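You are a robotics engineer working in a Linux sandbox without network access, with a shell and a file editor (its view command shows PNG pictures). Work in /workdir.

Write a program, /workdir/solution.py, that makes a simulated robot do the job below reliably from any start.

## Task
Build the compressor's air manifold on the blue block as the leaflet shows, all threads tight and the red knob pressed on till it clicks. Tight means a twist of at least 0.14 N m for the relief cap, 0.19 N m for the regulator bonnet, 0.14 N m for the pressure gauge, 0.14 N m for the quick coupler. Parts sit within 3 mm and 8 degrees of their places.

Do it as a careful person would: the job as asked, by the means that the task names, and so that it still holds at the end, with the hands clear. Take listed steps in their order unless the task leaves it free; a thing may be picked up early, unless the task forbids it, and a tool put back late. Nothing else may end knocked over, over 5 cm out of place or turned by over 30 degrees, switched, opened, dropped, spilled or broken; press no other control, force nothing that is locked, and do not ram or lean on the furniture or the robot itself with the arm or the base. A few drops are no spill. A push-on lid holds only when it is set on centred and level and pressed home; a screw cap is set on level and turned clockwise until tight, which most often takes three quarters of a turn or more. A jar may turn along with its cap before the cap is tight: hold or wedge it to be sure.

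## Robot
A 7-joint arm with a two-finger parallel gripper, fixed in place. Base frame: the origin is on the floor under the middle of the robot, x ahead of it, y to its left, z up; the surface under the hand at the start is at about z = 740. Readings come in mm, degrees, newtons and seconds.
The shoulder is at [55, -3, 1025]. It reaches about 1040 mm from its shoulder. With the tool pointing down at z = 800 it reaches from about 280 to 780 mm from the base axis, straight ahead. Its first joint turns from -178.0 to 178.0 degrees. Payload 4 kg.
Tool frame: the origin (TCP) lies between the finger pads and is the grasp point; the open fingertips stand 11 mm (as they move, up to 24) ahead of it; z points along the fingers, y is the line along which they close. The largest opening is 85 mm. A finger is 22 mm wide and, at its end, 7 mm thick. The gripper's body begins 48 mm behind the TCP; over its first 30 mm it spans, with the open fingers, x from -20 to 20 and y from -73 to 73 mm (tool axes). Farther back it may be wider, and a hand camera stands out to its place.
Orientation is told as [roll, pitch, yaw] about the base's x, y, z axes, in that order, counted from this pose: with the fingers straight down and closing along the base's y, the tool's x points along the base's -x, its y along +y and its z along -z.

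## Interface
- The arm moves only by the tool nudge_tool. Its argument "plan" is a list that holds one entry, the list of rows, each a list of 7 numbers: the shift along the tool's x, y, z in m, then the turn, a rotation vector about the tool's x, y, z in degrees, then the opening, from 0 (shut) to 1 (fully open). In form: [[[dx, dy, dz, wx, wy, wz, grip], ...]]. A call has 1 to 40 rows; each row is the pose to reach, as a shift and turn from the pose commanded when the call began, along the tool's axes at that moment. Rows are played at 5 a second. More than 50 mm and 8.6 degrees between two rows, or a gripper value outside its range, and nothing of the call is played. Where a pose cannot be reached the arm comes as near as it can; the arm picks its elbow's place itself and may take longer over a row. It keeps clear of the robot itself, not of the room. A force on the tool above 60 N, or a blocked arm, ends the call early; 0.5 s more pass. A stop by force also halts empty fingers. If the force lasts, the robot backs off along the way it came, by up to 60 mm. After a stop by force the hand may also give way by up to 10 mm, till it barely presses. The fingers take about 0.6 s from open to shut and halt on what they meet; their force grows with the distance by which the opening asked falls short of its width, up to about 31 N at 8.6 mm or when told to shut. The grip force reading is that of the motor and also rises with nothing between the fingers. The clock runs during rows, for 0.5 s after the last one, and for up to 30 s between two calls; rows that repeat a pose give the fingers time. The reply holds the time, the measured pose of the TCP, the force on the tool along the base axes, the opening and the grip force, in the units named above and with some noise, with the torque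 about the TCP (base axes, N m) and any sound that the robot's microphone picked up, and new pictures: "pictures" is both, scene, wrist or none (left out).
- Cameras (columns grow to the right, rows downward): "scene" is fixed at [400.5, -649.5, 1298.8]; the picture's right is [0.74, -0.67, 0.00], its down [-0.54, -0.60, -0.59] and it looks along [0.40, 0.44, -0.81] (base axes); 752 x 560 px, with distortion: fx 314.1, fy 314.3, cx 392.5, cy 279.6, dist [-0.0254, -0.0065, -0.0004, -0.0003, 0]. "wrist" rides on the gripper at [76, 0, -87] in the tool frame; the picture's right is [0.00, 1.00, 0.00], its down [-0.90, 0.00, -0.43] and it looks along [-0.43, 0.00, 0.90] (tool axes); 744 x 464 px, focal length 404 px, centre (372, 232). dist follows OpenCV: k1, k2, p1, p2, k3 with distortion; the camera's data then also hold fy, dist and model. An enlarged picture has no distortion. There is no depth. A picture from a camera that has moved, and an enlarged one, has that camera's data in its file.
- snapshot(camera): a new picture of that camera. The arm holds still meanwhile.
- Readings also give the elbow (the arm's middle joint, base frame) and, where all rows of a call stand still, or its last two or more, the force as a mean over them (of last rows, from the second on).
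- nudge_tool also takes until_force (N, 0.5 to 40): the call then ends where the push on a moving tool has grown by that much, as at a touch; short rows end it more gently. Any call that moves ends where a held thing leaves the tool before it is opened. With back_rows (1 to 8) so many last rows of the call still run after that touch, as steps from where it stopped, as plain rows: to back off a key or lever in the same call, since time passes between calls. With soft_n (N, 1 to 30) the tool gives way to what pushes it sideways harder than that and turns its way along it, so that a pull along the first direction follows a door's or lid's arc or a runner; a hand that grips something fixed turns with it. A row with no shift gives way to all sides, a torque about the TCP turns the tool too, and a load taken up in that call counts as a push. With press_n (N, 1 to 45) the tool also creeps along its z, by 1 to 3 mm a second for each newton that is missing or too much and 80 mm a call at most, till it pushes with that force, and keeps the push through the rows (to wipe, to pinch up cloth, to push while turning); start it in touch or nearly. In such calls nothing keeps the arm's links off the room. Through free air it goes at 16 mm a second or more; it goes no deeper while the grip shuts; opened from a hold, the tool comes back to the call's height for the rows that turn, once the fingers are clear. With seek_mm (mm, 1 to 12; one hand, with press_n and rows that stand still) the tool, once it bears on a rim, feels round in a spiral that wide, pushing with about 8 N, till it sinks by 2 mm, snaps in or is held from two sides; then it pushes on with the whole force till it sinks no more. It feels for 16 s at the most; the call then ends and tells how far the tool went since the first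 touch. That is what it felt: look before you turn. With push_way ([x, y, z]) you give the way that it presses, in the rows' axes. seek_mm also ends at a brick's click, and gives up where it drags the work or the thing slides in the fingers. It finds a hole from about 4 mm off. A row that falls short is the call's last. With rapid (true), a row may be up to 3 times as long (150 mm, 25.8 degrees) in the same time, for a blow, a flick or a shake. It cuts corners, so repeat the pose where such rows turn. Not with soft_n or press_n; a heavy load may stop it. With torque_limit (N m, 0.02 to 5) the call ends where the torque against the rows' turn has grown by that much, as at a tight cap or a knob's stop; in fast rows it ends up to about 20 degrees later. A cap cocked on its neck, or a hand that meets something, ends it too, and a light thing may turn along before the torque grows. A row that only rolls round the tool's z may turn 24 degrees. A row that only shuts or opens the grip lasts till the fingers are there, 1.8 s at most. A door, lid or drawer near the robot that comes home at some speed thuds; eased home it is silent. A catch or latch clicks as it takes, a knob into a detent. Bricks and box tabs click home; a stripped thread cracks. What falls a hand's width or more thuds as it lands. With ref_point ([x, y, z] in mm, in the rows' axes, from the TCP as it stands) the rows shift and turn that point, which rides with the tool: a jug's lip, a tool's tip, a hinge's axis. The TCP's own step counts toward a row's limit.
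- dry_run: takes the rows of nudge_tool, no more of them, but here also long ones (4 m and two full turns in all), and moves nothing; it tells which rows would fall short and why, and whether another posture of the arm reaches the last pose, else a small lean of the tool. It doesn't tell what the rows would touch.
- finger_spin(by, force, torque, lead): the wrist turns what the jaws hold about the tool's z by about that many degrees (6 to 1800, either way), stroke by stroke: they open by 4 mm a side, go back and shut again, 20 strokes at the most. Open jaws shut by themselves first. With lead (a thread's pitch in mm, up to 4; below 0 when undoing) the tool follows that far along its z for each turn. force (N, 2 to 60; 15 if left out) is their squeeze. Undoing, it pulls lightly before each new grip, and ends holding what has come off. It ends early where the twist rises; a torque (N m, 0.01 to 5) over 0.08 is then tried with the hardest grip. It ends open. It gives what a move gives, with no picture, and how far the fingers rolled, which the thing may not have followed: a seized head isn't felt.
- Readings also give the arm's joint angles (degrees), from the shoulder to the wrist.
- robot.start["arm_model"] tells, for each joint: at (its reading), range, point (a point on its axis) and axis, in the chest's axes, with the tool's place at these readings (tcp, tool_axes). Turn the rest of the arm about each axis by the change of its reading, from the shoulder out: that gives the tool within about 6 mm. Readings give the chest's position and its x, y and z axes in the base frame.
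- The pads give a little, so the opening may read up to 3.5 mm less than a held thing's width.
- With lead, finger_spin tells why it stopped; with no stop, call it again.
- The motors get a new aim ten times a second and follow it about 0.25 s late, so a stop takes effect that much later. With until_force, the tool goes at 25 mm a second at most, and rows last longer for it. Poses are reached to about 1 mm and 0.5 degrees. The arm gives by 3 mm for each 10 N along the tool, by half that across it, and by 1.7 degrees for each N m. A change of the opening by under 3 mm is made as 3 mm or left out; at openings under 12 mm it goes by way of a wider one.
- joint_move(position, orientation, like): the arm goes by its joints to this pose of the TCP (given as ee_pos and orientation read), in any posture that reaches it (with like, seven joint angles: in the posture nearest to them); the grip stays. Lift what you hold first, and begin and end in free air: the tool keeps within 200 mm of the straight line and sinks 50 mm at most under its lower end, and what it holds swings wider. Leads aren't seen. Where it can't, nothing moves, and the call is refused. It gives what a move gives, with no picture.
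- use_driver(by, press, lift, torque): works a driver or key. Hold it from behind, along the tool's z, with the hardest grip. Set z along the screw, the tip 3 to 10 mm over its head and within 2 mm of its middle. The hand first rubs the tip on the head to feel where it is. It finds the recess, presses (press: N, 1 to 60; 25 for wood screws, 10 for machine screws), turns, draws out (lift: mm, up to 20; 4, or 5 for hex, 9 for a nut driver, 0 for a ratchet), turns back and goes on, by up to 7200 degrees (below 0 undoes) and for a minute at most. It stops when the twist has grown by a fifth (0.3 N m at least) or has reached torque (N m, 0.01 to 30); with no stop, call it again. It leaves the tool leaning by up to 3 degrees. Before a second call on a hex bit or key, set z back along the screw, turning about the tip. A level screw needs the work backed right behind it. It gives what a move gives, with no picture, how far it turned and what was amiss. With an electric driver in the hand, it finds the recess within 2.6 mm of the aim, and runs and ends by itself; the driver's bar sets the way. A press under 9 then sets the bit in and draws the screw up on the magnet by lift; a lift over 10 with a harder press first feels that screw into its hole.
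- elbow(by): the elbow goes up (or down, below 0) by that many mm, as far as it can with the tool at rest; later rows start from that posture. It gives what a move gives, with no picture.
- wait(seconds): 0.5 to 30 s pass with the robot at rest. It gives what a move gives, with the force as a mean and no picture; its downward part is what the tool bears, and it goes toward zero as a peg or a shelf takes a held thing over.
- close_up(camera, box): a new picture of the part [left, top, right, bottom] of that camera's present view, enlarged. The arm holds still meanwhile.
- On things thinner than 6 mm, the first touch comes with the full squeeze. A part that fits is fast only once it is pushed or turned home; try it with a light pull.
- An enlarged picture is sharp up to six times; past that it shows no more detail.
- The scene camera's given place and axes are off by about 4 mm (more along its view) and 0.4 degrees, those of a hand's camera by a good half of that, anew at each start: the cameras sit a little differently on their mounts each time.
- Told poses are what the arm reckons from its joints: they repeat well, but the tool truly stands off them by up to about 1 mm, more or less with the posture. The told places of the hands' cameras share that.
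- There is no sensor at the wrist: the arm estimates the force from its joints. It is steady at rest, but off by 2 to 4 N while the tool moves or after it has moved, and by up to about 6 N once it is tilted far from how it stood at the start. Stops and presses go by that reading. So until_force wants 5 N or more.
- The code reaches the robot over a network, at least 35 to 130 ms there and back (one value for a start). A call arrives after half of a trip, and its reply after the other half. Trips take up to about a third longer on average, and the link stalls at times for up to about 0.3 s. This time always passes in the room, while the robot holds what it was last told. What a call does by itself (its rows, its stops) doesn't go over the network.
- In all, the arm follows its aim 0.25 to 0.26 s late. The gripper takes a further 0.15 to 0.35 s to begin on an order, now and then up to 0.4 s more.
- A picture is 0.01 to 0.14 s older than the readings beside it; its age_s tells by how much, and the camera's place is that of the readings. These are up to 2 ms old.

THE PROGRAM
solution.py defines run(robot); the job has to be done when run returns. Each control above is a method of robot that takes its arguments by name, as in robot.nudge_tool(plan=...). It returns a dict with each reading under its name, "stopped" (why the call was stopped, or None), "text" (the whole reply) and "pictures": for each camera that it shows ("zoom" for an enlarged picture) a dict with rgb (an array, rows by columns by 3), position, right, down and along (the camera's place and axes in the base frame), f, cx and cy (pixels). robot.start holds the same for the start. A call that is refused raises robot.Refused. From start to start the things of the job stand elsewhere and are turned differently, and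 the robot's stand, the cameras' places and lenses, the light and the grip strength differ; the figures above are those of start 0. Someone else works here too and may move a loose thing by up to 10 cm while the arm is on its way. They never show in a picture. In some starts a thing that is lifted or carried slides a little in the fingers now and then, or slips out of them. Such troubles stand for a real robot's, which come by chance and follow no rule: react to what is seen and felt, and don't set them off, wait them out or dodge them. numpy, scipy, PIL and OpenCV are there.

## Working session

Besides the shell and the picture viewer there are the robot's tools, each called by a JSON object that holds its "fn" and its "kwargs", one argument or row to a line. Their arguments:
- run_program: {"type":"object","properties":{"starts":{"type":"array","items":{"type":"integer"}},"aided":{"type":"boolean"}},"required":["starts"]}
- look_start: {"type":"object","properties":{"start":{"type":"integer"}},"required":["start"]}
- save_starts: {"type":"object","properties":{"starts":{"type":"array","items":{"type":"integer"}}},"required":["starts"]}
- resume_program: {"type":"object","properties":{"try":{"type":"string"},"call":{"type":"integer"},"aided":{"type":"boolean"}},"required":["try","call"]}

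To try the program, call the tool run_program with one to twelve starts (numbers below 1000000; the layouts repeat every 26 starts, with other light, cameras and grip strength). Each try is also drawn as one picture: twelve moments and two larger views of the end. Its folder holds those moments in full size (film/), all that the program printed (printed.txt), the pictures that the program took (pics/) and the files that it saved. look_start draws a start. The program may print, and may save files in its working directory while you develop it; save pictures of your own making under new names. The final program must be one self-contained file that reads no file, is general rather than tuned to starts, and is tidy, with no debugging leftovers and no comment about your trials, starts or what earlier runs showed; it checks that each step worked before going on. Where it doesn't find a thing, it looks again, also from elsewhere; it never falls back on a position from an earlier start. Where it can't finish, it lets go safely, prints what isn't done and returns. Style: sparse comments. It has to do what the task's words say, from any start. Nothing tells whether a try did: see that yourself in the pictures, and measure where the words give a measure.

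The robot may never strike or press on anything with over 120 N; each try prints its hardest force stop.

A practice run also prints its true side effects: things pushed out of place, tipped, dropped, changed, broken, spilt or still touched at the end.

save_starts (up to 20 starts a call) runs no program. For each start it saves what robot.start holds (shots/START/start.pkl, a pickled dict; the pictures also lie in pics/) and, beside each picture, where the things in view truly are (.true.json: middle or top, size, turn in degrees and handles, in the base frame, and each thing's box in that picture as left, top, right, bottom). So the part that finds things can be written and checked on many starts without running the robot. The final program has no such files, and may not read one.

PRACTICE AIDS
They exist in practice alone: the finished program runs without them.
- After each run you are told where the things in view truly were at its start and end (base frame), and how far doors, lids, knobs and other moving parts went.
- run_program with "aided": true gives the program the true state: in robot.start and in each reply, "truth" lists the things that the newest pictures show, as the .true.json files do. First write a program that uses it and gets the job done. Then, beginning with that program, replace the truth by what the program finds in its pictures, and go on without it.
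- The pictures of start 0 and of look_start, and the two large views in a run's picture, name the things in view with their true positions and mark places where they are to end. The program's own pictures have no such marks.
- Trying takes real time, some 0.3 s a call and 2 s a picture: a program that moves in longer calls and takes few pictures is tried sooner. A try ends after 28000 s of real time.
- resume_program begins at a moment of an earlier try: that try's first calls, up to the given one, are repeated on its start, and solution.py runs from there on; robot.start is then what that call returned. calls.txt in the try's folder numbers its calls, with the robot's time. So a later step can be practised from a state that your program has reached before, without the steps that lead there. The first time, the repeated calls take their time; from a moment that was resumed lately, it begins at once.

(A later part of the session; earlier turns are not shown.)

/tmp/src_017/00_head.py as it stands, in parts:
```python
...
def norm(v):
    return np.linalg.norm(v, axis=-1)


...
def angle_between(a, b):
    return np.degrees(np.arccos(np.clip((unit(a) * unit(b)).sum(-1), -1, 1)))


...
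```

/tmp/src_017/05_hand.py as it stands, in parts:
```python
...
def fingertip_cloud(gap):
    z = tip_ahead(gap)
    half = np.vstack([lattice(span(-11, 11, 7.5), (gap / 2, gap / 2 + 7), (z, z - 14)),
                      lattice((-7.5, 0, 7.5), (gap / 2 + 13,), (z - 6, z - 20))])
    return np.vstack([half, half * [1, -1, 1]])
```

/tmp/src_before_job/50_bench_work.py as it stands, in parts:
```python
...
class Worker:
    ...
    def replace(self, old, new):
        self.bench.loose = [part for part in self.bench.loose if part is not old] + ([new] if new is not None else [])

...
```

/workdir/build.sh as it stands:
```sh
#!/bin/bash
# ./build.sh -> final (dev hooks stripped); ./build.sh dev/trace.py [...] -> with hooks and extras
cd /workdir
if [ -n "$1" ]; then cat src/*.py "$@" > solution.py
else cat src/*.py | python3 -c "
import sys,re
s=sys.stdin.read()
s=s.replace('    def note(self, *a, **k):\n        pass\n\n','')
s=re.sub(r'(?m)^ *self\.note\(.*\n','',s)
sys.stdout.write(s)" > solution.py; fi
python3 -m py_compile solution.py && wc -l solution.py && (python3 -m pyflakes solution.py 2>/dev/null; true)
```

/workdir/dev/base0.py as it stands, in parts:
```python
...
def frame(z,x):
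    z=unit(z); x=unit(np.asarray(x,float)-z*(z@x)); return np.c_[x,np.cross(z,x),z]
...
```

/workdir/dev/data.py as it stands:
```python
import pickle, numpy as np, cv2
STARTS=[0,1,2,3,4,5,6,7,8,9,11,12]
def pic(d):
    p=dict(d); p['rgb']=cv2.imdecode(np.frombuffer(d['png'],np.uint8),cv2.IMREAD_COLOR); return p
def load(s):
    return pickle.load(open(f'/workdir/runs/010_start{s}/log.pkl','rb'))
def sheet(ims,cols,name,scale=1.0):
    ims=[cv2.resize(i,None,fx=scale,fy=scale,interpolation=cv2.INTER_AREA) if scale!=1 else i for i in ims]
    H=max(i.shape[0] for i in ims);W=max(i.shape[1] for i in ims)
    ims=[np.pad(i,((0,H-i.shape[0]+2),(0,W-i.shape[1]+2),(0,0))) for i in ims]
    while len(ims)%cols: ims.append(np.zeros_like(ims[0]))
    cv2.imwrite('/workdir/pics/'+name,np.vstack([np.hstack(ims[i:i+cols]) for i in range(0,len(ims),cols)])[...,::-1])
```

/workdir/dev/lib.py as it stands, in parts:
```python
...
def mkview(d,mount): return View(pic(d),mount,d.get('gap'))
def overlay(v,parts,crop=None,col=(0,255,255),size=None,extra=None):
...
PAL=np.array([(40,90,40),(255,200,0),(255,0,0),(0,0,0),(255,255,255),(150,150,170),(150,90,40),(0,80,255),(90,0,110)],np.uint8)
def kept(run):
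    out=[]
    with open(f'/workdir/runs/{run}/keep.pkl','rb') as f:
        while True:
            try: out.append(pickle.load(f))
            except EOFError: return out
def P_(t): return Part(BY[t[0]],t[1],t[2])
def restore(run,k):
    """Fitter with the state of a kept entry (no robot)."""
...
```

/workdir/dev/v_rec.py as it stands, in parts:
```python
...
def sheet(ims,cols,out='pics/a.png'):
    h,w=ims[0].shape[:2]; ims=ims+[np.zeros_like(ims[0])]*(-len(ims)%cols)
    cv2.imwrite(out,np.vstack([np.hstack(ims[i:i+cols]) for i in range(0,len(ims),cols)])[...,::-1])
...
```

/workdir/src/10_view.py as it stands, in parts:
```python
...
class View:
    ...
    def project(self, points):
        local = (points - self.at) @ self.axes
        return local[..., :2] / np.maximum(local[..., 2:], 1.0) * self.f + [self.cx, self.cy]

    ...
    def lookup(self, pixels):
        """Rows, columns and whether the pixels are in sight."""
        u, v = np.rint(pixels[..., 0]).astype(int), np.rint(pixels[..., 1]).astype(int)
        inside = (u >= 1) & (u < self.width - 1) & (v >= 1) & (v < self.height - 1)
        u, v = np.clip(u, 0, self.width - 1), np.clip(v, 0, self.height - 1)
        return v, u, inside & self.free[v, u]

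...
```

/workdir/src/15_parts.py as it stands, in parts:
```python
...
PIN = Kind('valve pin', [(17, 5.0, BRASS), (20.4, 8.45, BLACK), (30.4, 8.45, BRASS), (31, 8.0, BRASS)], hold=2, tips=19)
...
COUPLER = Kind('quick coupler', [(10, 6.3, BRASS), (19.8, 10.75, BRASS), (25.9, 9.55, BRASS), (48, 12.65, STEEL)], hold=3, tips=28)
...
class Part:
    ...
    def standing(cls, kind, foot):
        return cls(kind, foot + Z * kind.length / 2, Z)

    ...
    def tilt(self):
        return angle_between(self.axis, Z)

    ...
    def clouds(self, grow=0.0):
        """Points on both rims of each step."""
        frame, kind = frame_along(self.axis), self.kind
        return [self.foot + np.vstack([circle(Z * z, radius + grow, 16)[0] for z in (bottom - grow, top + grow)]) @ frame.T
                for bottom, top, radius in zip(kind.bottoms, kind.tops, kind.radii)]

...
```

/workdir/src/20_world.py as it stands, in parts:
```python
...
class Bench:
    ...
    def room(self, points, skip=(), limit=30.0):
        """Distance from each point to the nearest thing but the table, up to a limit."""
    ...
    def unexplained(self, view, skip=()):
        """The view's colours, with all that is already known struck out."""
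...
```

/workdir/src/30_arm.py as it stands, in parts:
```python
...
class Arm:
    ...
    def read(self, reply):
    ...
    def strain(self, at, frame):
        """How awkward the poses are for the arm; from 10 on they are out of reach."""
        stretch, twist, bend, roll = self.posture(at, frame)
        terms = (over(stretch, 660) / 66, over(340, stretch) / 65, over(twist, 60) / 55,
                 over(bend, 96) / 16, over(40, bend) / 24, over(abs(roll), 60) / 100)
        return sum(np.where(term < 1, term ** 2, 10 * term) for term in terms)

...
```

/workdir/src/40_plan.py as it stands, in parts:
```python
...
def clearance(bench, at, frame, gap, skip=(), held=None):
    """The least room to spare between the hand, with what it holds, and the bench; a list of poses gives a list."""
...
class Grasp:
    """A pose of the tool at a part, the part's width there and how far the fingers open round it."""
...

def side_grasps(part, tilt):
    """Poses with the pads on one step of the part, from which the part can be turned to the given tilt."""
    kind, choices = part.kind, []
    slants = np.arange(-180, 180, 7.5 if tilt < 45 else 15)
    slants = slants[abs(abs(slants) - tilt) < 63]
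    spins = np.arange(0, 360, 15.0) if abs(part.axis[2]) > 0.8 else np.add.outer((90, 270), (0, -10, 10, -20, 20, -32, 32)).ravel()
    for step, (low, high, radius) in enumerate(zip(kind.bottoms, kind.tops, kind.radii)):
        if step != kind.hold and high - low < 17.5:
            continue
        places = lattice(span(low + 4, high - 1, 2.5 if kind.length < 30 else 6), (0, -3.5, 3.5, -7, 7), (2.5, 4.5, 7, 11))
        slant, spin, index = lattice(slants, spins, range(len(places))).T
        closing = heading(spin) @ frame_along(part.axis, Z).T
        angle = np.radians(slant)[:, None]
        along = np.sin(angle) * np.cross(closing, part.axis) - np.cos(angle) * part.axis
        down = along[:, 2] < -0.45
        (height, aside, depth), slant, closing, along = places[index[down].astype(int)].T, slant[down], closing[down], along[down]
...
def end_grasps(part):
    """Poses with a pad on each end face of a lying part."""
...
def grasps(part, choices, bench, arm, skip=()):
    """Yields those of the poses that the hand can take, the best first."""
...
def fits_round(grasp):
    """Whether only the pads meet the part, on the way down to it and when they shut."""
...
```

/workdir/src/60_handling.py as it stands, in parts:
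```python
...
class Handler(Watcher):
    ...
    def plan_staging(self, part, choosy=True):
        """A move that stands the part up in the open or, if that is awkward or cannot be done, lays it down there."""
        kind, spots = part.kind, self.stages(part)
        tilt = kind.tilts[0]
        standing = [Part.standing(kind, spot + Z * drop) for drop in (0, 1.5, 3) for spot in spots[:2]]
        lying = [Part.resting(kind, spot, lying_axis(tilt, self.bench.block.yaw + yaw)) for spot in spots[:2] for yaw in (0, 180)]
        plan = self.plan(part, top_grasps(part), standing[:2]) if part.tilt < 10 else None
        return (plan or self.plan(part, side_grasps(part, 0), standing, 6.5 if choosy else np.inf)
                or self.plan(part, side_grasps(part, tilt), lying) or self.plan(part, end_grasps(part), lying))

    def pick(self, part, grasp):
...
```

```bash
cd /workdir && python3 - <<'EOF'
import re
p='src/40_plan.py'; s=open(p).read()
s=s.replace('''def side_grasps(part, tilt):
    """Poses with the pads on one step of the part, from which the part can be turned to the given tilt."""''','''def side_grasps(part, tilt, shortest=17.5):
    """Poses with the pads on one step of the part, from which the part can be turned to the given tilt."""''')
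s=s.replace("high - low < 17.5:","high - low < shortest:")
open(p,'w').write(s)
p='src/60_handling.py'; s=open(p).read()
s=s.replace('''                or self.plan(part, side_grasps(part, tilt), lying) or self.plan(part, end_grasps(part), lying))''','''                or self.plan(part, side_grasps(part, tilt), lying) or self.plan(part, end_grasps(part), lying)
                or self.plan(part, side_grasps(part, tilt, shortest=7), lying))''')
open(p,'w').write(s)
EOF
cat > dev/t_54.py <<'EOF'
from lib import *
run='022_start54'
for K in [k for k in kept(run) if k['tag']=='trouble'][1:]:
    w=restore(run,K); b=w.bench
    q=[p for p in b.loose if p.kind is PIN][0]
    plan=w.plan_staging(q,False)
    print(((q.middle-b.block.centre)@b.block.axes).round(),b.room(np.vstack(q.clouds()),[q]).min().round(1), plan and (plan[0].cost,plan[0].width,plan[0].opening,angle_between(plan[0].frame[:,2],-Z),plan[0].held.middle,plan[0].held.axis))
EOF
cd dev && python3 t_54.py
```

```text
[ -58. -147.  -28.] 5.0 (np.float64(10.96659739178418), np.float64(10.0), np.float64(22.0), np.float64(15.001055124835862), array([-1.11081470e+01,  7.72258833e-15,  1.87253310e+01]), array([-9.65925826e-01,  1.24348635e-18, -2.58819045e-01]))
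[ -58. -146.  -28.] 5.4 (np.float64(8.454776441244935), np.float64(10.0), np.float64(22.0), np.float64(15.000127820537102), array([-1.11081470e+01, -4.67051272e-15,  1.87253310e+01]), array([-9.65925826e-01,  1.18724406e-18, -2.58819045e-01]))
[ -58. -147.  -28.] 5.1 (np.float64(10.526626465739634), np.float64(10.0), np.float64(22.0), np.float64(15.000090881348331), array([-1.11081470e+01,  2.19184126e-15,  1.87253310e+01]), array([-9.65925826e-01,  2.90913157e-19, -2.58819045e-01]))
[ -58. -146.  -28.] 5.2 (np.float64(9.386708784953761), np.float64(10.0), np.float64(22.0), np.float64(15.000118532012149), array([-1.11081470e+01,  5.50653021e-15,  1.87253310e+01]), array([-9.65925826e-01,  3.82812104e-19, -2.58819045e-01]))
[ -58. -146.  -28.] 5.6 (np.float64(7.592896111600874), np.float64(10.0), np.float64(22.0), np.float64(15.000302951423832), array([-1.11081470e+01,  3.69778813e-15,  1.87253310e+01]), array([-9.65925826e-01, -5.37778043e-19, -2.58819045e-01]))
[ -58. -146.  -28.] 5.4 (np.float64(8.499850431665644), np.float64(10.0), np.float64(22.0), np.float64(15.000479830183147), array([-1.11081470e+01, -1.12601264e-14,  1.87253310e+01]), array([-9.65925826e-01,  4.96877856e-20, -2.58819045e-01]))
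[ -58. -146.  -28.] 5.3 (np.float64(8.973199176954402), np.float64(10.0), np.float64(22.0), np.float64(15.000592717718847), array([-1.11081470e+01, -2.03611937e-15,  1.87253310e+01]), array([-9.65925826e-01, -6.49912069e-19, -2.58819045e-01]))
```

```bash
cd /workdir && grep -n -B12 -A4 "insert relief poppet shift \[1.1" runs/022_start37/log.txt | cut -c1-190; echo; grep -n -B9 -A4 "insert pressure gauge shift \[1.1" runs/022_start58/log.txt | cut -c1-190; echo; grep -B5 -A6 "^1321.1" runs/022_start33/log.txt | cut -c1-190; echo; grep -B4 -A8 "grip on the valve" runs/022_start9/log.txt | cut -c1-190; grep -h unwind runs/022*/log.txt
```

```text
5-  74.7 #31 inspect relief poppet tb [ 1.2 -0.2 -1.2] tilt 0/0 moved [-1.4 -0.7 -0. ]
6-  80.9 #36   hover share 0.86 agree 0.92 [ 0.55 -0.28 -0.  ] tb [ 0.7  0.1 -1.2] tilt 0/0
7-  91.8 #44 pick relief poppet cost 3.72 lean 30 slant 30 w 12.2 gap 12.5 grip 25.9 J [ 30.  67.  -3.  48.  24.  40. -41.]
8-  95.7 #46   held  [-0.71 -0.25 -0.18] tip 1.27 [1.79 1.79] tb [ 1.   0.  -1.1] tilt 0/0 gap 12.5
9- 110.8 #57   recognise relief poppet 1.96 0.9
10- 110.8 #58 inspect relief poppet tb [ 0.4 -1.  -1.2] tilt 0/0 moved [0.3 1.1 0. ]
11- 115.9 #63   hover share 0.89 agree 0.92 [-0.31 -0.23  0.  ] tb [ 0.7 -0.8 -1.2] tilt 0/0
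12- 126.2 #71 pick relief poppet cost 1.61 lean 0 slant 0 w 12.2 gap 11.9 grip 25.8 J [ 29.  38.   0. 104.  -1.  37. -68.]
13- 131.1 #76   sight [-0.73 -0.13  0.  ] 0.72
14- 131.1 #77   held  [-0.   -0.11 -0.39] tip 0.02 [1.48 1.48] tb [ 0.6 -0.6 -1. ] tilt 2/0 gap 11.9
15- 140.5 #84 insert relief poppet shift [0. 0.] off [-0.08 -0.95  7.9 ] foot 7.9 [-3.2 -2.   4.1]
16- 141.6 #86   held  [-0.   -0.31 -0.51] tip 0.09 [1.4  1.41] tb [ 1.4 -0.3 -1.1] tilt 2/0 gap 11.9
17: 150.7 #93 insert relief poppet shift [1.1 0. ] off [ 0.51 -0.52  8.5 ] foot 8.51 [-2.6  0.   3.1]
18- 152.6 #95   held  [-0.    0.07 -0.27] tip 0.13 [1.55 1.54] tb [ 1.3 -0.6 -1.2] tilt 2/0 gap 11.9
19- 162.3 #103 insert relief poppet shift [-1.1  0. ] off [-0.73 -0.17 -0.4 ] foot -0.4 [ 0.5 -1.5  3.1]
20- 165.2 #106 on_port relief poppet [0.36 0.87 1.12 0.88 0.9  1.13 5.8  0.62 0.86 7.16 0.59 0.82] [([782.0, 808.0], 0)]
21- 165.2 #106 ===== small spring

160- 870.6 #541 ===== pressure gauge
161- 874.4 #544   recognise pressure gauge 1.6 0.8
162- 874.4 #545 inspect pressure gauge tb [-0.7  0.2 -0.8] tilt 0/0 moved [-0.3 -0.9 -0. ]
163- 880.3 #550   hover share 0.67 agree 0.8 [-0.21  0.18  0.  ] tb [-0.5 -0.  -0.8] tilt 0/0
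164- 891.3 #558 pick pressure gauge cost 1.42 lean 0 slant 0 w 41.8 gap 41.1 grip 26.4 J [ 4. 53. -8. 69.  7. 58. 28.]
165- 899.4 #563   sight [ 0.02  0.08 -0.  ] 0.98
166- 899.4 #564   held  [-0.01  0.8   1.6 ] tip 1.83 [1.31 1.38] tb [ 0.  -1.2 -0.8] tilt 1/0 gap 41.1
167- 910.2 #571 insert pressure gauge shift [0. 0.] off [-0.58  0.39  2.8 ] foot 2.8 [-0.9  0.8  1.2]
168- 911.4 #573   held  [-0.    0.05  1.14] tip 0.91 [1.35 1.33] tb [ 0.4  0.2 -0.3] tilt 1/0 gap 41.1
169: 920.6 #580 insert pressure gauge shift [1.1 0. ] off [-0.01  0.04  3.1 ] foot 3.1 [0.9 0.3 0.3]
170- 921.8 #582   held  [-0.01 -0.01  1.53] tip 0.59 [1.36 1.38] tb [ 0.6  0.3 -0.3] tilt 1/0 gap 41.1
171- 933.8 #590 insert pressure gauge shift [-1.1  0. ] off [-1.8   0.15 -0.93] foot -0.94 [-1.   1.5  2.9]
172- 936.6 #591   stroke 120 [-0.2   0.    3.23] -0.06 
173- 945.1 #594   stroke 240 [-2.28 -0.17  1.97] 0.01 

1293.6 #737   recognise quick coupler 1.59 0.78
1297.9 #739   recognise quick coupler 1.66 0.88
1297.9 #740 inspect quick coupler tb [-0.7 -1.  -1.7] tilt 90/90 moved [ 0.3  2.4 -0. ]
1306.5 #745   hover share 0.22 agree 0.85 [ 0.06  1.52 -0.  ] tb [-0.8 -2.5 -1.7] tilt 90/90
1317.6 #753 pick quick coupler cost 4.7 lean 37 slant 53 w 25.3 gap 24.0 grip 35.4 J [ -1.  44.  -8. 117.  68.  47.  27.]
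1321.1 #755   held SLID [-0.57 -0.04  0.16] tip 7.97 [0.48 0.86] tb [-0.3  1.9 -2.7] tilt 0/0 gap 24.0
1338.5 #766   recognise quick coupler 1.44 0.91
1341.3 #768   recognise quick coupler 1.48 0.91
1341.3 #769 inspect quick coupler tb [ 0.1 -0.8 -1.1] tilt 0/0 moved [-0.5  6.1 -0. ]
1348.8 #774   hover share 0.23 agree 0.87 [ 0.31  0.63 -0.  ] tb [-0.2 -1.4 -1.1] tilt 0/0
1360.2 #782 pick quick coupler cost 1.51 lean 0 slant 0 w 25.3 gap 24.8 grip 35.4 J [-16.  35.  12. 108. -11.  38.  75.]
1366.7 #787   sight [-0.36  0.19 -0.  ] 0.99

 366.9 #212 ===== valve pin
 373.1 #216   recognise valve pin 1.96 0.91
 373.1 #217 inspect valve pin tb [ 0.8 -0.4 -2.7] tilt 0/0 moved [ 0.7  0.4 -0. ]
 378.9 #222   hover share 0.88 agree 0.91 [-0.   -0.48  0.  ] tb [ 0.8  0.  -2.7] tilt 0/0
 388.0 #229 TROUBLE the grip on the valve pin is wrong
 391.0 #231 ===== valve pin
 394.9 #234   recognise valve pin -0.8 0.0
 394.9 #235   STOCK gone [] new [('valve pin', 'tb [ 1.6 -0.8 -1.6] tilt 90/90')] missing []
 394.9 #235 inspect valve pin LOST
 397.6 #237   recognise valve pin 1.66 0.81
 397.6 #238 inspect valve pin tb [ 2.   0.2 -1.6] tilt 90/90 moved [-0.4 -0.9 -0. ]
 403.8 #243   hover share 0.83 agree 0.85 [ 0.4  0.  -0. ] tb [ 1.6  0.2 -1.6] tilt 90/90
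 414.3 #251 pick valve pin cost 4.4 lean 15 slant 75 w 16.9 gap 16.7 grip 44.3 J [ -3.  63.  -4.  51. -10.  57.  56.]
   9.4 #4 unwind {'joints': array([-1., 13.,  2., 89., -0., 78.,  0.]), 'at': array([ 0.2,  0. , -0.2])}
 574.8 #352 unwind {'joints': array([-14.,  12., -10., 100.,   2.,  68.,  -2.]), 'at': array([ 0.28,  0.37, -0.1 ])}
   9.9 #4 unwind {'joints': array([-8., 13.,  1., 89.,  0., 78.,  0.]), 'at': array([-0.1,  0.4, -0.4])}
```

```bash
cd /workdir/dev && cat > v_one.py <<'EOF'
from lib import *
run,call=sys.argv[1],int(sys.argv[2])
K=[k for k in kept(run) if k['call']==call and k['tag']=='held'][0]
d=K['view']; import data
v=mkview(d,K['state']['mount'])
a=overlay(v,[P_(K['part'])],45,size=500); b=overlay(v,[P_(K['steady'])],45,size=500)
cv2.imwrite('../pics/a.png',np.hstack([a,b])[...,::-1])
EOF
python3 v_one.py 022_start33 755
```

```text
(no output)
```

View /workdir/pics/a.png

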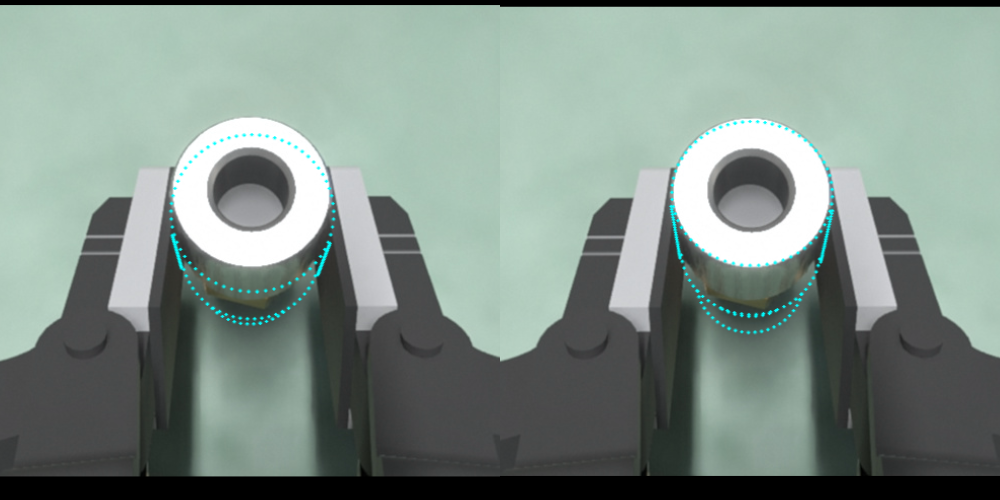

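```bash
cd /workdir && ./build.sh dev/trace.py
```

```text
1945 solution.py
```

{"fn": "run_program", "kwargs": {
  "starts": [13,14,15,16,17,18,39,40,41,42,43,44]
}}

```text
start 13: the program ran to its end; ended at 1605 s after 1231 calls; force stops 0; side effects: none; picture: runs/023_start13/film.png
truly, at the start (base frame, mm): relief poppet middle [686.0, -10.0, 753.0], turned 20.0 degrees; small spring middle [715.0, 100.0, 776.0], turned -178.0 degrees; valve pin middle [447.0, 147.0, 755.0], turned 84.0 degrees; regulator piston middle [538.0, 152.0, 756.0], turned -164.0 degrees; large spring middle [735.0, -8.0, 780.0], turned 180.0 degrees; relief cap middle [648.0, 203.0, 753.0], turned 75.0 degrees; regulator bonnet middle [613.0, -444.0, 763.0], turned -91.0 degrees; regulator knob middle [509.0, -236.0, 752.0], turned 163.0 degrees; pressure gauge middle [542.0, -2.0, 760.0], turned -47.0 degrees; quick coupler middle [616.0, -313.0, 752.0], turned 98.0 degrees; quick coupler middle [584.0, -536.0, 752.0], turned -73.0 degrees
truly, at the end (base frame, mm): relief poppet middle [605.0, -8.0, 795.0], turned 18.0 degrees; small spring middle [605.0, -8.0, 812.0], turned 179.0 degrees; valve pin middle [447.0, 147.0, 755.0], turned 84.0 degrees; regulator piston middle [538.0, 152.0, 756.0], turned -164.0 degrees; large spring middle [735.0, -8.0, 780.0], turned 180.0 degrees; relief cap middle [605.0, -8.0, 804.0], turned -10.0 degrees; regulator bonnet middle [613.0, -444.0, 763.0], turned -91.0 degrees; regulator knob middle [509.0, -236.0, 752.0], turned 163.0 degrees; pressure gauge middle [542.0, -2.0, 760.0], turned -47.0 degrees; quick coupler middle [616.0, -313.0, 752.0], turned 98.0 degrees; quick coupler middle [584.0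, -536.0, 752.0], turned -73.0 degrees
Trouble: the valve pin is nowhere to be seen.
Not done: valve pin, regulator piston, large spring, regulator bonnet, regulator knob, pressure gauge, quick coupler, quick coupler

start 14: the program ran to its end; ended at 1456 s after 865 calls; force stops 0; side effects: none; picture: runs/023_start14/film.png
truly, at the start (base frame, mm): relief poppet middle [530.0, 153.0, 753.0], turned 81.0 degrees; small spring middle [733.0, 289.0, 776.0], turned -162.0 degrees; valve pin middle [493.0, 345.0, 755.0], turned -90.0 degrees; regulator piston middle [681.0, 89.0, 756.0], turned -53.0 degrees; large spring middle [726.0, 187.0, 780.0], turned -174.0 degrees; relief cap middle [649.0, 469.0, 753.0], turned 61.0 degrees; regulator bonnet middle [473.0, -101.0, 763.0], turned 75.0 degrees; regulator knob middle [844.0, -216.0, 752.0], turned 152.0 degrees; pressure gauge middle [721.0, 86.0, 761.0], turned -180.0 degrees; quick coupler middle [681.0, 130.0, 752.0], turned -27.0 degrees; quick coupler middle [536.0, -114.0, 752.0], turned -84.0 degrees
truly, at the end (base frame, mm): relief cap middle [605.0, 192.0, 804.0], turned -17.0 degrees; regulator bonnet middle [605.0, 126.0, 816.0], turned -7.0 degrees; regulator knob middle [605.0, 126.0, 855.0], turned 100.0 degrees; pressure gauge middle [605.0, 50.0, 787.0], turned -105.0 degrees; quick coupler middle [605.0, -60.0, 791.0], turned 96.0 degrees; quick coupler middle [605.0, -10.0, 791.0], turned -18.0 degrees

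start 15: the program ran to its end; ended at 1477 s after 903 calls; force stops 0; side effects: none; picture: runs/023_start15/film.png
truly, at the start (base frame, mm): relief poppet middle [700.0, -65.0, 753.0], turned -179.0 degrees; small spring middle [721.0, 167.0, 776.0], turned 155.0 degrees; valve pin middle [771.0, 287.0, 755.0], turned 61.0 degrees; regulator piston middle [705.0, 328.0, 756.0], turned -87.0 degrees; large spring middle [733.0, 114.0, 780.0], turned -178.0 degrees; relief cap middle [551.0, 97.0, 753.0], turned -115.0 degrees; regulator bonnet middle [675.0, -185.0, 763.0], turned -83.0 degrees; regulator knob middle [780.0, -224.0, 752.0], turned 149.0 degrees; pressure gauge middle [555.0, -267.0, 760.0], turned -89.0 degrees; quick coupler middle [755.0, -99.0, 752.0], turned -18.0 degrees; quick coupler middle [691.0, -361.0, 752.0], turned -8.0 degrees; long slat middle [525.0, -545.0, 751.0], turned -90.0 degrees; long slat middle [581.0, -545.0, 751.0], turned -90.0 degrees; long slat middle [637.0, -545.0, 751.0], turned -90.0 degrees; beech dowel middle [770.0, -470.0, 811.0], turned 180.0 degrees; beech dowel middle [770.0, -510.0, 811.0], turned 180.0 degrees
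truly, at the end (base frame, mm): relief cap middle [605.0, 92.0, 804.0], turned -16.0 degrees; regulator bonnet middle [605.0, 26.0, 816.0], turned -21.0 degrees; regulator knob middle [605.0, 26.0, 855.0], turned 70.0 degrees; pressure gauge middle [605.0, -50.0, 787.0], turned -65.0 degrees; quick coupler middle [605.0, -110.0, 791.0], turned -90.0 degrees; quick coupler middle [605.0, -160.0, 791.0], turned -158.0 degrees

start 16: the program ran to its end; ended at 1442 s after 815 calls; force stops 0; side effects: none; picture: runs/023_start16/film.png
truly, at the start (base frame, mm): relief poppet middle [653.0, 171.0, 753.0], turned -15.0 degrees; small spring middle [729.0, 59.0, 776.0], turned -172.0 degrees; valve pin middle [603.0, 228.0, 755.0], turned 58.0 degrees; regulator piston middle [673.0, -75.0, 756.0], turned -163.0 degrees; large spring middle [725.0, -80.0, 780.0], turned 180.0 degrees; relief cap middle [614.0, 19.0, 753.0], turned -117.0 degrees; regulator bonnet middle [471.0, -409.0, 763.0], turned -156.0 degrees; regulator knob middle [738.0, -165.0, 752.0], turned 31.0 degrees; pressure gauge middle [559.0, -558.0, 760.0], turned -164.0 degrees; quick coupler middle [730.0, -527.0, 752.0], turned -63.0 degrees; quick coupler middle [555.0, -176.0, 752.0], turned 71.0 degrees
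truly, at the end (base frame, mm): relief cap middle [605.0, -58.0, 804.0], turned -32.0 degrees; regulator bonnet middle [605.0, -124.0, 816.0], turned -98.0 degrees; regulator knob middle [605.0, -124.0, 855.0], turned 32.0 degrees; pressure gauge middle [605.0, -200.0, 787.0], turned -158.0 degrees; quick coupler middle [605.0, -310.0, 791.0], turned 78.0 degrees; quick coupler middle [605.0, -260.0, 791.0], turned -36.0 degrees

start 17: the program ran to its end; ended at 1382 s after 833 calls; force stops 0; side effects: none; picture: runs/023_start17/film.png
truly, at the start (base frame, mm): relief poppet middle [765.0, -24.0, 753.0], turned -24.0 degrees; small spring middle [716.0, 168.0, 776.0], turned -161.0 degrees; valve pin middle [474.0, 20.0, 755.0], turned 36.0 degrees; regulator piston middle [683.0, 288.0, 756.0], turned -133.0 degrees; large spring middle [719.0, 65.0, 780.0], turned 179.0 degrees; relief cap middle [533.0, -40.0, 753.0], turned 11.0 degrees; regulator bonnet middle [724.0, -462.0, 763.0], turned -17.0 degrees; regulator knob middle [663.0, -308.0, 752.0], turned -133.0 degrees; pressure gauge middle [662.0, -18.0, 760.0], turned -139.0 degrees; quick coupler middle [564.0, -442.0, 752.0], turned -154.0 degrees; quick coupler middle [541.0, -163.0, 753.0], turned 80.0 degrees
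truly, at the end (base frame, mm): relief cap middle [605.0, 42.0, 804.0], turned -95.0 degrees; regulator bonnet middle [605.0, -24.0, 816.0], turned -43.0 degrees; regulator knob middle [605.0, -24.0, 855.0], turned -132.0 degrees; pressure gauge middle [605.0, -100.0, 787.0], turned 178.0 degrees; quick coupler middle [605.0, -210.0, 791.0], turned -105.0 degrees; quick coupler middle [605.0, -160.0, 791.0], turned -69.0 degrees

start 18: the program ran to its end; ended at 531 s after 309 calls; force stops 0; side effects: none; picture: runs/023_start18/film.png
truly, at the start (base frame, mm): relief poppet middle [660.0, 43.0, 753.0], turned -26.0 degrees; small spring middle [736.0, 138.0, 776.0], turned 179.0 degrees; valve pin middle [681.0, -172.0, 755.0], turned 170.0 degrees; regulator piston middle [794.0, 167.0, 756.0], turned -130.0 degrees; large spring middle [725.0, -30.0, 780.0], turned 180.0 degrees; relief cap middle [472.0, 22.0, 753.0], turned 48.0 degrees; regulator bonnet middle [548.0, -96.0, 762.0], turned 44.0 degrees; regulator knob middle [557.0, -368.0, 752.0], turned 42.0 degrees; pressure gauge middle [601.0, -486.0, 760.0], turned 61.0 degrees; quick coupler middle [559.0, -169.0, 752.0], turned -14.0 degrees; quick coupler middle [748.0, -488.0, 752.0], turned -166.0 degrees
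truly, at the end (base frame, mm): valve pin middle [435.0, -252.0, 755.0], turned 176.0 degrees; regulator piston middle [794.0, 167.0, 756.0], turned -130.0 degrees; large spring middle [725.0, -30.0, 780.0], turned 180.0 degrees; relief cap middle [605.0, -8.0, 804.0], turned -18.0 degrees; regulator bonnet middle [454.0, -12.0, 762.0], turned 46.0 degrees; regulator knob middle [557.0, -368.0, 752.0], turned 42.0 degrees; pressure gauge middle [601.0, -486.0, 760.0], turned 61.0 degrees; quick coupler middle [559.0, -169.0, 752.0], turned -10.0 degrees; quick coupler middle [748.0, -488.0, 752.0], turned -166.0 degrees
Trouble: there is no way to take the quick coupler.
Not done: valve pin, regulator piston, large spring, regulator bonnet, regulator knob, pressure gauge, quick coupler, quick coupler

start 39: the program ran to its end; ended at 1619 s after 1233 calls; force stops 0; side effects: none; picture: runs/023_start39/film.png
truly, at the start (base frame, mm): relief poppet middle [686.0, -10.0, 753.0], turned 20.0 degrees; small spring middle [715.0, 100.0, 776.0], turned -178.0 degrees; valve pin middle [448.0, 147.0, 755.0], turned 84.0 degrees; regulator piston middle [538.0, 151.0, 756.0], turned -164.0 degrees; large spring middle [735.0, -8.0, 780.0], turned 180.0 degrees; relief cap middle [648.0, 203.0, 753.0], turned 75.0 degrees; regulator bonnet middle [613.0, -444.0, 763.0], turned -91.0 degrees; regulator knob middle [509.0, -237.0, 752.0], turned 163.0 degrees; pressure gauge middle [542.0, -2.0, 760.0], turned -47.0 degrees; quick coupler middle [616.0, -313.0, 752.0], turned 98.0 degrees; quick coupler middle [584.0, -536.0, 752.0], turned -73.0 degrees
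truly, at the end (base frame, mm): relief poppet middle [605.0, -8.0, 795.0], turned 21.0 degrees; small spring middle [605.0, -8.0, 812.0], turned -176.0 degrees; valve pin middle [448.0, 147.0, 755.0], turned 84.0 degrees; regulator piston middle [538.0, 151.0, 756.0], turned -164.0 degrees; large spring middle [735.0, -8.0, 780.0], turned 180.0 degrees; relief cap middle [605.0, -8.0, 804.0], turned -35.0 degrees; regulator bonnet middle [613.0, -444.0, 763.0], turned -91.0 degrees; regulator knob middle [509.0, -237.0, 752.0], turned 163.0 degrees; pressure gauge middle [542.0, -2.0, 760.0], turned -47.0 degrees; quick coupler middle [616.0, -313.0, 752.0], turned 98.0 degrees; quick coupler middle [584.0, -536.0, 752.0], turned -73.0 degrees
Trouble: the valve pin is nowhere to be seen.
Not done: valve pin, regulator piston, large spring, regulator bonnet, regulator knob, pressure gauge, quick coupler, quick coupler

start 40: the program ran to its end; ended at 1434 s after 821 calls; force stops 0; side effects: none; picture: runs/023_start40/film.png
truly, at the start (base frame, mm): relief poppet middle [530.0, 153.0, 753.0], turned 81.0 degrees; small spring middle [733.0, 289.0, 776.0], turned -162.0 degrees; valve pin middle [493.0, 345.0, 755.0], turned -90.0 degrees; regulator piston middle [681.0, 89.0, 756.0], turned -53.0 degrees; large spring middle [726.0, 187.0, 780.0], turned -174.0 degrees; relief cap middle [649.0, 469.0, 753.0], turned 61.0 degrees; regulator bonnet middle [473.0, -101.0, 763.0], turned 75.0 degrees; regulator knob middle [844.0, -216.0, 752.0], turned 152.0 degrees; pressure gauge middle [721.0, 86.0, 761.0], turned -180.0 degrees; quick coupler middle [681.0, 130.0, 752.0], turned -27.0 degrees; quick coupler middle [536.0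, -114.0, 752.0], turned -84.0 degrees
truly, at the end (base frame, mm): relief cap middle [605.0, 192.0, 804.0], turned -23.0 degrees; regulator bonnet middle [605.0, 126.0, 816.0], turned -7.0 degrees; regulator knob middle [605.0, 126.0, 855.0], turned 93.0 degrees; pressure gauge middle [605.0, 50.0, 787.0], turned -105.0 degrees; quick coupler middle [605.0, -60.0, 791.0], turned 95.0 degrees; quick coupler middle [605.0, -10.0, 791.0], turned -21.0 degrees

start 41: the program ran to its end; ended at 1506 s after 870 calls; force stops 0; side effects: none; picture: runs/023_start41/film.png
truly, at the start (base frame, mm): relief poppet middle [700.0, -65.0, 753.0], turned -179.0 degrees; small spring middle [721.0, 167.0, 776.0], turned 155.0 degrees; valve pin middle [771.0, 287.0, 755.0], turned 61.0 degrees; regulator piston middle [705.0, 328.0, 756.0], turned -87.0 degrees; large spring middle [733.0, 114.0, 780.0], turned -178.0 degrees; relief cap middle [551.0, 97.0, 753.0], turned -115.0 degrees; regulator bonnet middle [675.0, -185.0, 763.0], turned -83.0 degrees; regulator knob middle [780.0, -224.0, 752.0], turned 149.0 degrees; pressure gauge middle [555.0, -267.0, 760.0], turned -89.0 degrees; quick coupler middle [755.0, -99.0, 752.0], turned -18.0 degrees; quick coupler middle [691.0, -361.0, 752.0], turned -8.0 degrees
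truly, at the end (base frame, mm): relief cap middle [605.0, 92.0, 804.0], turned 11.0 degrees; regulator bonnet middle [605.0, 26.0, 816.0], turned -19.0 degrees; regulator knob middle [605.0, 26.0, 855.0], turned 76.0 degrees; pressure gauge middle [605.0, -50.0, 787.0], turned -67.0 degrees; quick coupler middle [605.0, -110.0, 791.0], turned -117.0 degrees; quick coupler middle [605.0, -160.0, 791.0], turned -159.0 degrees

start 42: the program ran to its end; ended at 1574 s after 950 calls; force stops 0; side effects: none; picture: runs/023_start42/film.png
truly, at the start (base frame, mm): relief poppet middle [653.0, 171.0, 753.0], turned -15.0 degrees; small spring middle [729.0, 59.0, 776.0], turned -172.0 degrees; valve pin middle [603.0, 228.0, 755.0], turned 58.0 degrees; regulator piston middle [673.0, -75.0, 756.0], turned -163.0 degrees; large spring middle [725.0, -80.0, 780.0], turned 180.0 degrees; relief cap middle [614.0, 19.0, 753.0], turned -117.0 degrees; regulator bonnet middle [471.0, -409.0, 763.0], turned -156.0 degrees; regulator knob middle [738.0, -165.0, 752.0], turned 31.0 degrees; pressure gauge middle [559.0, -558.0, 760.0], turned -164.0 degrees; quick coupler middle [730.0, -527.0, 752.0], turned -63.0 degrees; quick coupler middle [555.0, -176.0, 752.0], turned 71.0 degrees
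truly, at the end (base frame, mm): relief cap middle [605.0, -58.0, 804.0], turned -35.0 degrees; regulator bonnet middle [605.0, -124.0, 816.0], turned -98.0 degrees; regulator knob middle [605.0, -124.0, 855.0], turned 32.0 degrees; pressure gauge middle [605.0, -200.0, 787.0], turned 22.0 degrees; quick coupler middle [605.0, -310.0, 791.0], turned 81.0 degrees; quick coupler middle [605.0, -260.0, 791.0], turned -36.0 degrees

start 43: the program ran to its end; ended at 1408 s after 835 calls; force stops 0; side effects: none; picture: runs/023_start43/film.png
truly, at the start (base frame, mm): relief poppet middle [765.0, -24.0, 753.0], turned -24.0 degrees; small spring middle [716.0, 168.0, 776.0], turned -161.0 degrees; valve pin middle [474.0, 20.0, 755.0], turned 36.0 degrees; regulator piston middle [683.0, 288.0, 756.0], turned -133.0 degrees; large spring middle [719.0, 65.0, 780.0], turned 179.0 degrees; relief cap middle [533.0, -40.0, 753.0], turned 11.0 degrees; regulator bonnet middle [724.0, -462.0, 763.0], turned -17.0 degrees; regulator knob middle [663.0, -308.0, 752.0], turned -133.0 degrees; pressure gauge middle [662.0, -18.0, 760.0], turned -139.0 degrees; quick coupler middle [564.0, -442.0, 752.0], turned -154.0 degrees; quick coupler middle [541.0, -163.0, 753.0], turned 80.0 degrees; long slat middle [525.0, -595.0, 751.0], turned -90.0 degrees
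truly, at the end (base frame, mm): relief cap middle [605.0, 42.0, 804.0], turned -67.0 degrees; regulator bonnet middle [605.0, -24.0, 816.0], turned -35.0 degrees; regulator knob middle [605.0, -24.0, 855.0], turned -133.0 degrees; pressure gauge middle [605.0, -100.0, 787.0], turned -175.0 degrees; quick coupler middle [605.0, -210.0, 791.0], turned -64.0 degrees; quick coupler middle [605.0, -160.0, 791.0], turned -22.0 degrees

start 44: the program ran to its end; ended at 537 s after 318 calls; force stops 0; side effects: none; picture: runs/023_start44/film.png
truly, at the start (base frame, mm): relief poppet middle [660.0, 43.0, 753.0], turned -26.0 degrees; small spring middle [736.0, 139.0, 776.0], turned 179.0 degrees; valve pin middle [682.0, -172.0, 755.0], turned 170.0 degrees; regulator piston middle [794.0, 167.0, 756.0], turned -130.0 degrees; large spring middle [725.0, -30.0, 780.0], turned -180.0 degrees; relief cap middle [472.0, 23.0, 753.0], turned 48.0 degrees; regulator bonnet middle [548.0, -96.0, 762.0], turned 44.0 degrees; regulator knob middle [558.0, -368.0, 752.0], turned 42.0 degrees; pressure gauge middle [601.0, -486.0, 760.0], turned 61.0 degrees; quick coupler middle [559.0, -169.0, 752.0], turned -14.0 degrees; quick coupler middle [748.0, -488.0, 752.0], turned -166.0 degrees
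truly, at the end (base frame, mm): valve pin middle [436.0, -254.0, 755.0], turned 176.0 degrees; regulator piston middle [794.0, 167.0, 756.0], turned -130.0 degrees; large spring middle [725.0, -30.0, 780.0], turned -180.0 degrees; relief cap middle [605.0, -8.0, 804.0], turned -23.0 degrees; regulator bonnet middle [451.0, -7.0, 763.0], turned 28.0 degrees; regulator knob middle [558.0, -368.0, 752.0], turned 42.0 degrees; pressure gauge middle [601.0, -486.0, 760.0], turned 61.0 degrees; quick coupler middle [559.0, -168.0, 752.0], turned -10.0 degrees; quick coupler middle [748.0, -488.0, 752.0], turned -166.0 degrees
Trouble: there is no way to take the quick coupler.
Not done: valve pin, regulator piston, large spring, regulator bonnet, regulator knob, pressure gauge, quick coupler, quick coupler
```

```bash
cd /workdir; sed -n '1,3p' runs/023_start13/log.txt | cut -c1-200;  grep -A22 -m1 "===== valve pin" runs/023_start13/log.txt | cut -c1-200; echo; grep -A45 -m1 "===== valve pin" runs/023_start18/log.txt | cut -c1-200
```

```text
   9.6 #4 unwind {'joints': array([-1., 13.,  0., 89.,  0., 78.,  0.]), 'at': array([-0.2, -0.3, -0.1])}
  41.6 #28 block {'agree': np.float64(0.7682607661194385)}
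  41.6 #28 survey [ 606.21 -131.82  777.61] 90.02 [-1.25 -0.77  1.23 -0.3   0.15  0.08] 10 leaflet True
 378.3 #212 ===== valve pin
 405.1 #233   STOCK gone [] new [] missing ['valve pin']
 405.1 #233 SEARCH valve pin ['valve pin']
 429.7 #254   STOCK gone [] new [] missing ['valve pin']
 429.7 #254 SEARCH valve pin ['valve pin']
 455.5 #276   STOCK gone [] new [] missing ['valve pin']
 455.5 #276 SEARCH valve pin ['valve pin']
 481.1 #297   STOCK gone [] new [] missing ['valve pin']
 481.1 #297 SEARCH valve pin ['valve pin']
 505.9 #318   STOCK gone [] new [] missing ['valve pin']
 505.9 #318 SEARCH valve pin ['valve pin']
 529.2 #338   STOCK gone [] new [] missing ['valve pin']
 529.2 #338 SEARCH valve pin ['valve pin']
 529.2 #338 TROUBLE the valve pin is nowhere to be seen
 533.9 #340 ===== valve pin
 556.7 #361   STOCK gone [] new [] missing ['valve pin']
 556.7 #361 SEARCH valve pin ['valve pin']
 580.5 #381   STOCK gone [] new [] missing ['valve pin']
 580.5 #381 SEARCH valve pin ['valve pin']
 604.1 #401   STOCK gone [] new [] missing ['valve pin']
 604.1 #401 SEARCH valve pin ['valve pin']
 627.7 #420   STOCK gone [] new [] missing ['valve pin']
 627.7 #420 SEARCH valve pin ['valve pin']

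 320.6 #180 ===== valve pin
 320.6 #180 hemmed {'name': 'quick coupler'}
 330.5 #184   recognise quick coupler 1.55 0.81
 333.5 #186   recognise quick coupler 1.42 0.76
 333.5 #187 inspect quick coupler  moved [-1.4 -0.  -0. ]
 340.1 #190   recognise regulator bonnet 1.41 0.62
 343.6 #192   recognise regulator bonnet 1.33 0.46
 343.6 #193 inspect regulator bonnet  moved [ 0.  -1.8  0. ]
 355.5 #199   hover share 0.88 agree 0.53 [-0.66  0.37 -0.  ] 
 367.2 #207 pick regulator bonnet cost 8.99 lean 18 slant 90 w 75.0 gap 75.2 grip 43.2 J [ 23.  48.  37.  98. -13.  40.  12.]
 369.0 #209   held  [-0.15  0.37  0.79] tip 0.02 [1.3 1.3]  gap 75.2
 379.7 #216 hemmed {'name': 'quick coupler'}
 386.6 #219   recognise quick coupler 1.22 0.58
 391.0 #222   recognise quick coupler 1.35 0.69
 391.0 #223 inspect quick coupler  moved [0.1 0.8 0. ]
 397.6 #226   recognise valve pin 1.92 0.84
 397.6 #227 inspect valve pin  moved [-0.3  0.1  0. ]
 403.1 #232   hover share 0.89 agree 0.9 [-0.08  0.2   0.  ] 
 411.8 #238 pick valve pin cost 1.43 lean 0 slant 0 w 16.9 gap 16.8 grip 43.6 J [-17.  58.  -3.  56.   3.  65. -66.]
 415.1 #240   held  [ 0.    0.01 -0.12] tip 0.18 [1.76 1.78]  gap 16.8
 424.9 #247 hemmed {'name': 'quick coupler'}
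 430.4 #250   recognise quick coupler 1.19 0.59
 433.3 #252   recognise quick coupler 1.33 0.69
 433.3 #253 inspect quick coupler  moved [ 0.  -0.1  0. ]
 433.3 #253 TROUBLE there is no way to take the quick coupler
 438.5 #255 ===== valve pin
 438.5 #255 hemmed {'name': 'quick coupler'}
 443.8 #258   recognise quick coupler 1.23 0.61
 446.7 #260   recognise quick coupler 1.32 0.68
 446.7 #261 inspect quick coupler  moved [-0.1  0.1  0. ]
 446.7 #261 TROUBLE there is no way to take the quick coupler
 451.6 #263 ===== valve pin
 451.6 #263 hemmed {'name': 'quick coupler'}
 456.7 #266   recognise quick coupler 1.23 0.63
 459.7 #268   recognise quick coupler 1.33 0.7
 459.7 #269 inspect quick coupler  moved [ 0.1  0.1 -0. ]
 459.7 #269 TROUBLE there is no way to take the quick coupler
 464.9 #271 ===== valve pin
 464.9 #271 hemmed {'name': 'quick coupler'}
 468.9 #273   recognise quick coupler 1.21 0.6
 471.8 #275   recognise quick coupler 1.32 0.69
 471.8 #276 inspect quick coupler  moved [ 0.  -0.1  0. ]
 471.8 #276 TROUBLE there is no way to take the quick coupler
 476.6 #278 ===== valve pin
 476.6 #278 hemmed {'name': 'quick coupler'}
 482.1 #281   recognise quick coupler 1.23 0.62
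```

```bash
cd /workdir && python3 - <<'EOF'
import json,glob
for s in (0,26,4,30,7,33):
    f=sorted(glob.glob(f'shots/{s}/pics/*scene*.true.json'))
    if not f: print(s,'none'); continue
    t=json.load(open(f[0]))
    t=t if isinstance(t,list) else t.get('things',t)
    print(s,[(x['name'][-6:],[round(v) for v in x.get('centre',x.get('middle'))[:2]]) for x in t if any(k in x['name'] for k in ('poppet','pin','knob','cap'))])
EOF
```

```text
0 [('poppet', [521, -45]), ('ve pin', [861, 155]), ('ef cap', [591, 87]), ('r knob', [654, -145])]
26 [('poppet', [521, -45]), ('ve pin', [861, 155]), ('ef cap', [591, 87]), ('r knob', [654, -145])]
4 [('poppet', [794, 69]), ('ve pin', [669, 207]), ('ef cap', [664, 10]), ('r knob', [823, -460])]
30 [('poppet', [794, 69]), ('ve pin', [669, 207]), ('ef cap', [664, 10]), ('r knob', [823, -460])]
7 [('poppet', [543, -116]), ('ve pin', [656, 169]), ('ef cap', [860, 67]), ('r knob', [664, -409])]
33 [('poppet', [543, -116]), ('ve pin', [656, 169]), ('ef cap', [860, 67]), ('r knob', [664, -409])]
```

```bash
cd /workdir/dev && cat > v_fail.py <<'EOF'
from lib import *
K=[k for k in kept('023_start13') if k['tag']=='survey'][0]
V=[mkview(d,K['state']['mount']) for d in K['views']]
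w=restore('023_start13',K)
p=Part.standing(PIN,np.array([447,147,741.]))
ims=[]
for v in V:
    if v.lookup(v.project(p.middle[None]))[2][0]:
        ims.append(overlay(v,[p],60,size=300)); c=v.rgb.copy(); v.rgb=PAL[w.bench.unexplained(v)]; ims.append(overlay(v,[p],60,size=300)); v.rgb=c
        print(v.project(p.middle))
print([(q.kind.name,q.middle.round()) for q in w.bench.loose])
K=[k for k in kept('023_start18') if k['tag']=='recognise' and k['part'][0]=='quick coupler'][-1]
for d in K['views']:
    v=mkview(d,K['state']['mount']); ims.append(overlay(v,[P_(K['found'])],70,size=300))
sheet(ims,4,'a.png')
EOF
python3 v_fail.py
```

```text
[394.39537897 285.80705246]
[175.27092321 285.96526403]
[('regulator bonnet', array([ 614., -443.,  765.])), ('relief cap', array([650., 205., 755.])), ('regulator piston', array([539., 154., 758.])), ('pressure gauge', array([543.,  -0., 762.])), ('large spring', array([736.,  -7., 782.])), ('regulator knob', array([ 510., -236.,  754.])), ('quick coupler', array([ 585., -536.,  754.])), ('quick coupler', array([ 617., -312.,  754.])), ('small spring', array([716., 102., 778.])), ('relief poppet', array([688.,  -9., 755.]))]
```

View /workdir/pics/a.png

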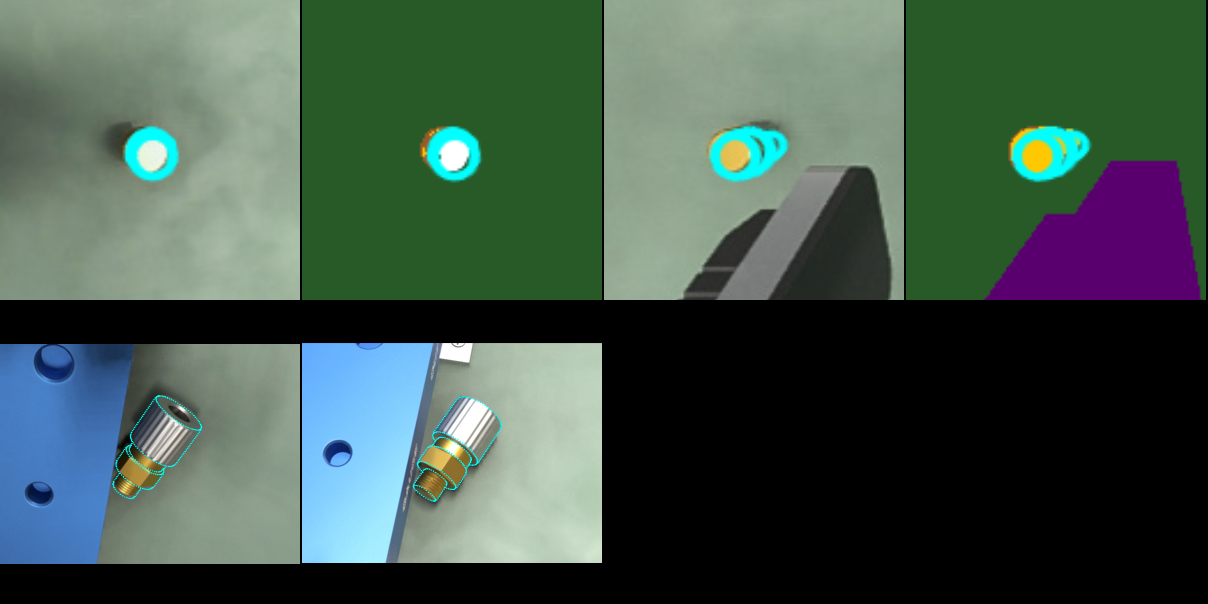

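```bash
cd /workdir/dev && cat > t_18.py <<'EOF'
from lib import *
run='023_start18'
K=[k for k in kept(run) if k['tag']=='trouble'][1]
w=restore(run,K); b=w.bench
q=min([p for p in b.loose if p.kind is COUPLER],key=lambda p:norm(p.middle-b.block.centre))
print(((q.middle-b.block.centre)@b.block.axes).round(1),(q.axis@b.block.axes).round(2),b.room(np.vstack(q.clouds()),[q]).min().round(1))
F=b.field
for f in (F,None):
    b.field=f
    for name,ch in (('end',end_grasps(q)),('side',side_grasps(q,90)),('short',side_grasps(q,90,7))):
        gs=[]
        for g in grasps(q,ch,b,w.arm):
            gs.append(g)
            if len(gs)>5: break
        print(f is not None,name,[(round(g.cost,1),round(angle_between(g.frame[:,2],-Z)),g.opening) for g in gs])
ats,frames,width,cost=end_grasps(q)[0]
for op in (52,55,60):
    tips=np.vstack([fingertip_cloud(op), fingertip_cloud(width)[::2]])
    pts=ats[:,None]+tips@np.swapaxes(frames,1,2)
    room,h=b.room(pts,[q],10.).min(1),pts[...,2].min(1)-b.table
    ok=(room>0.8)&(h>1.2); print(op,ok.sum(),room[h>1.2].max())
    for k in np.nonzero(ok)[0][:12]:
        g=Grasp(q,ats[k],frames[k],width,op); print('  ',round(angle_between(g.frame[:,2],-Z)),g.held.middle.round(1),room[k].round(1),fits_round(g),clearance(b,g.at,g.frame,op,[q]).round(1),clearance(b,g.at+np.array([8,18,35,50,70])[:,None]*Z,g.frame,op,[q]).round(1),w.arm.strain(g.at,g.frame).round(1))
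EOF
python3 t_18.py
```

```text
[-35.5  46.2 -23.4] [-0.92  0.39  0.  ] 0.8
True end []
True side []
True short []
False end []
False side []
False short []
52 0 -0.4585678746581152
55 0 -0.7040632226535308
60 0 -1.051622792253852
```

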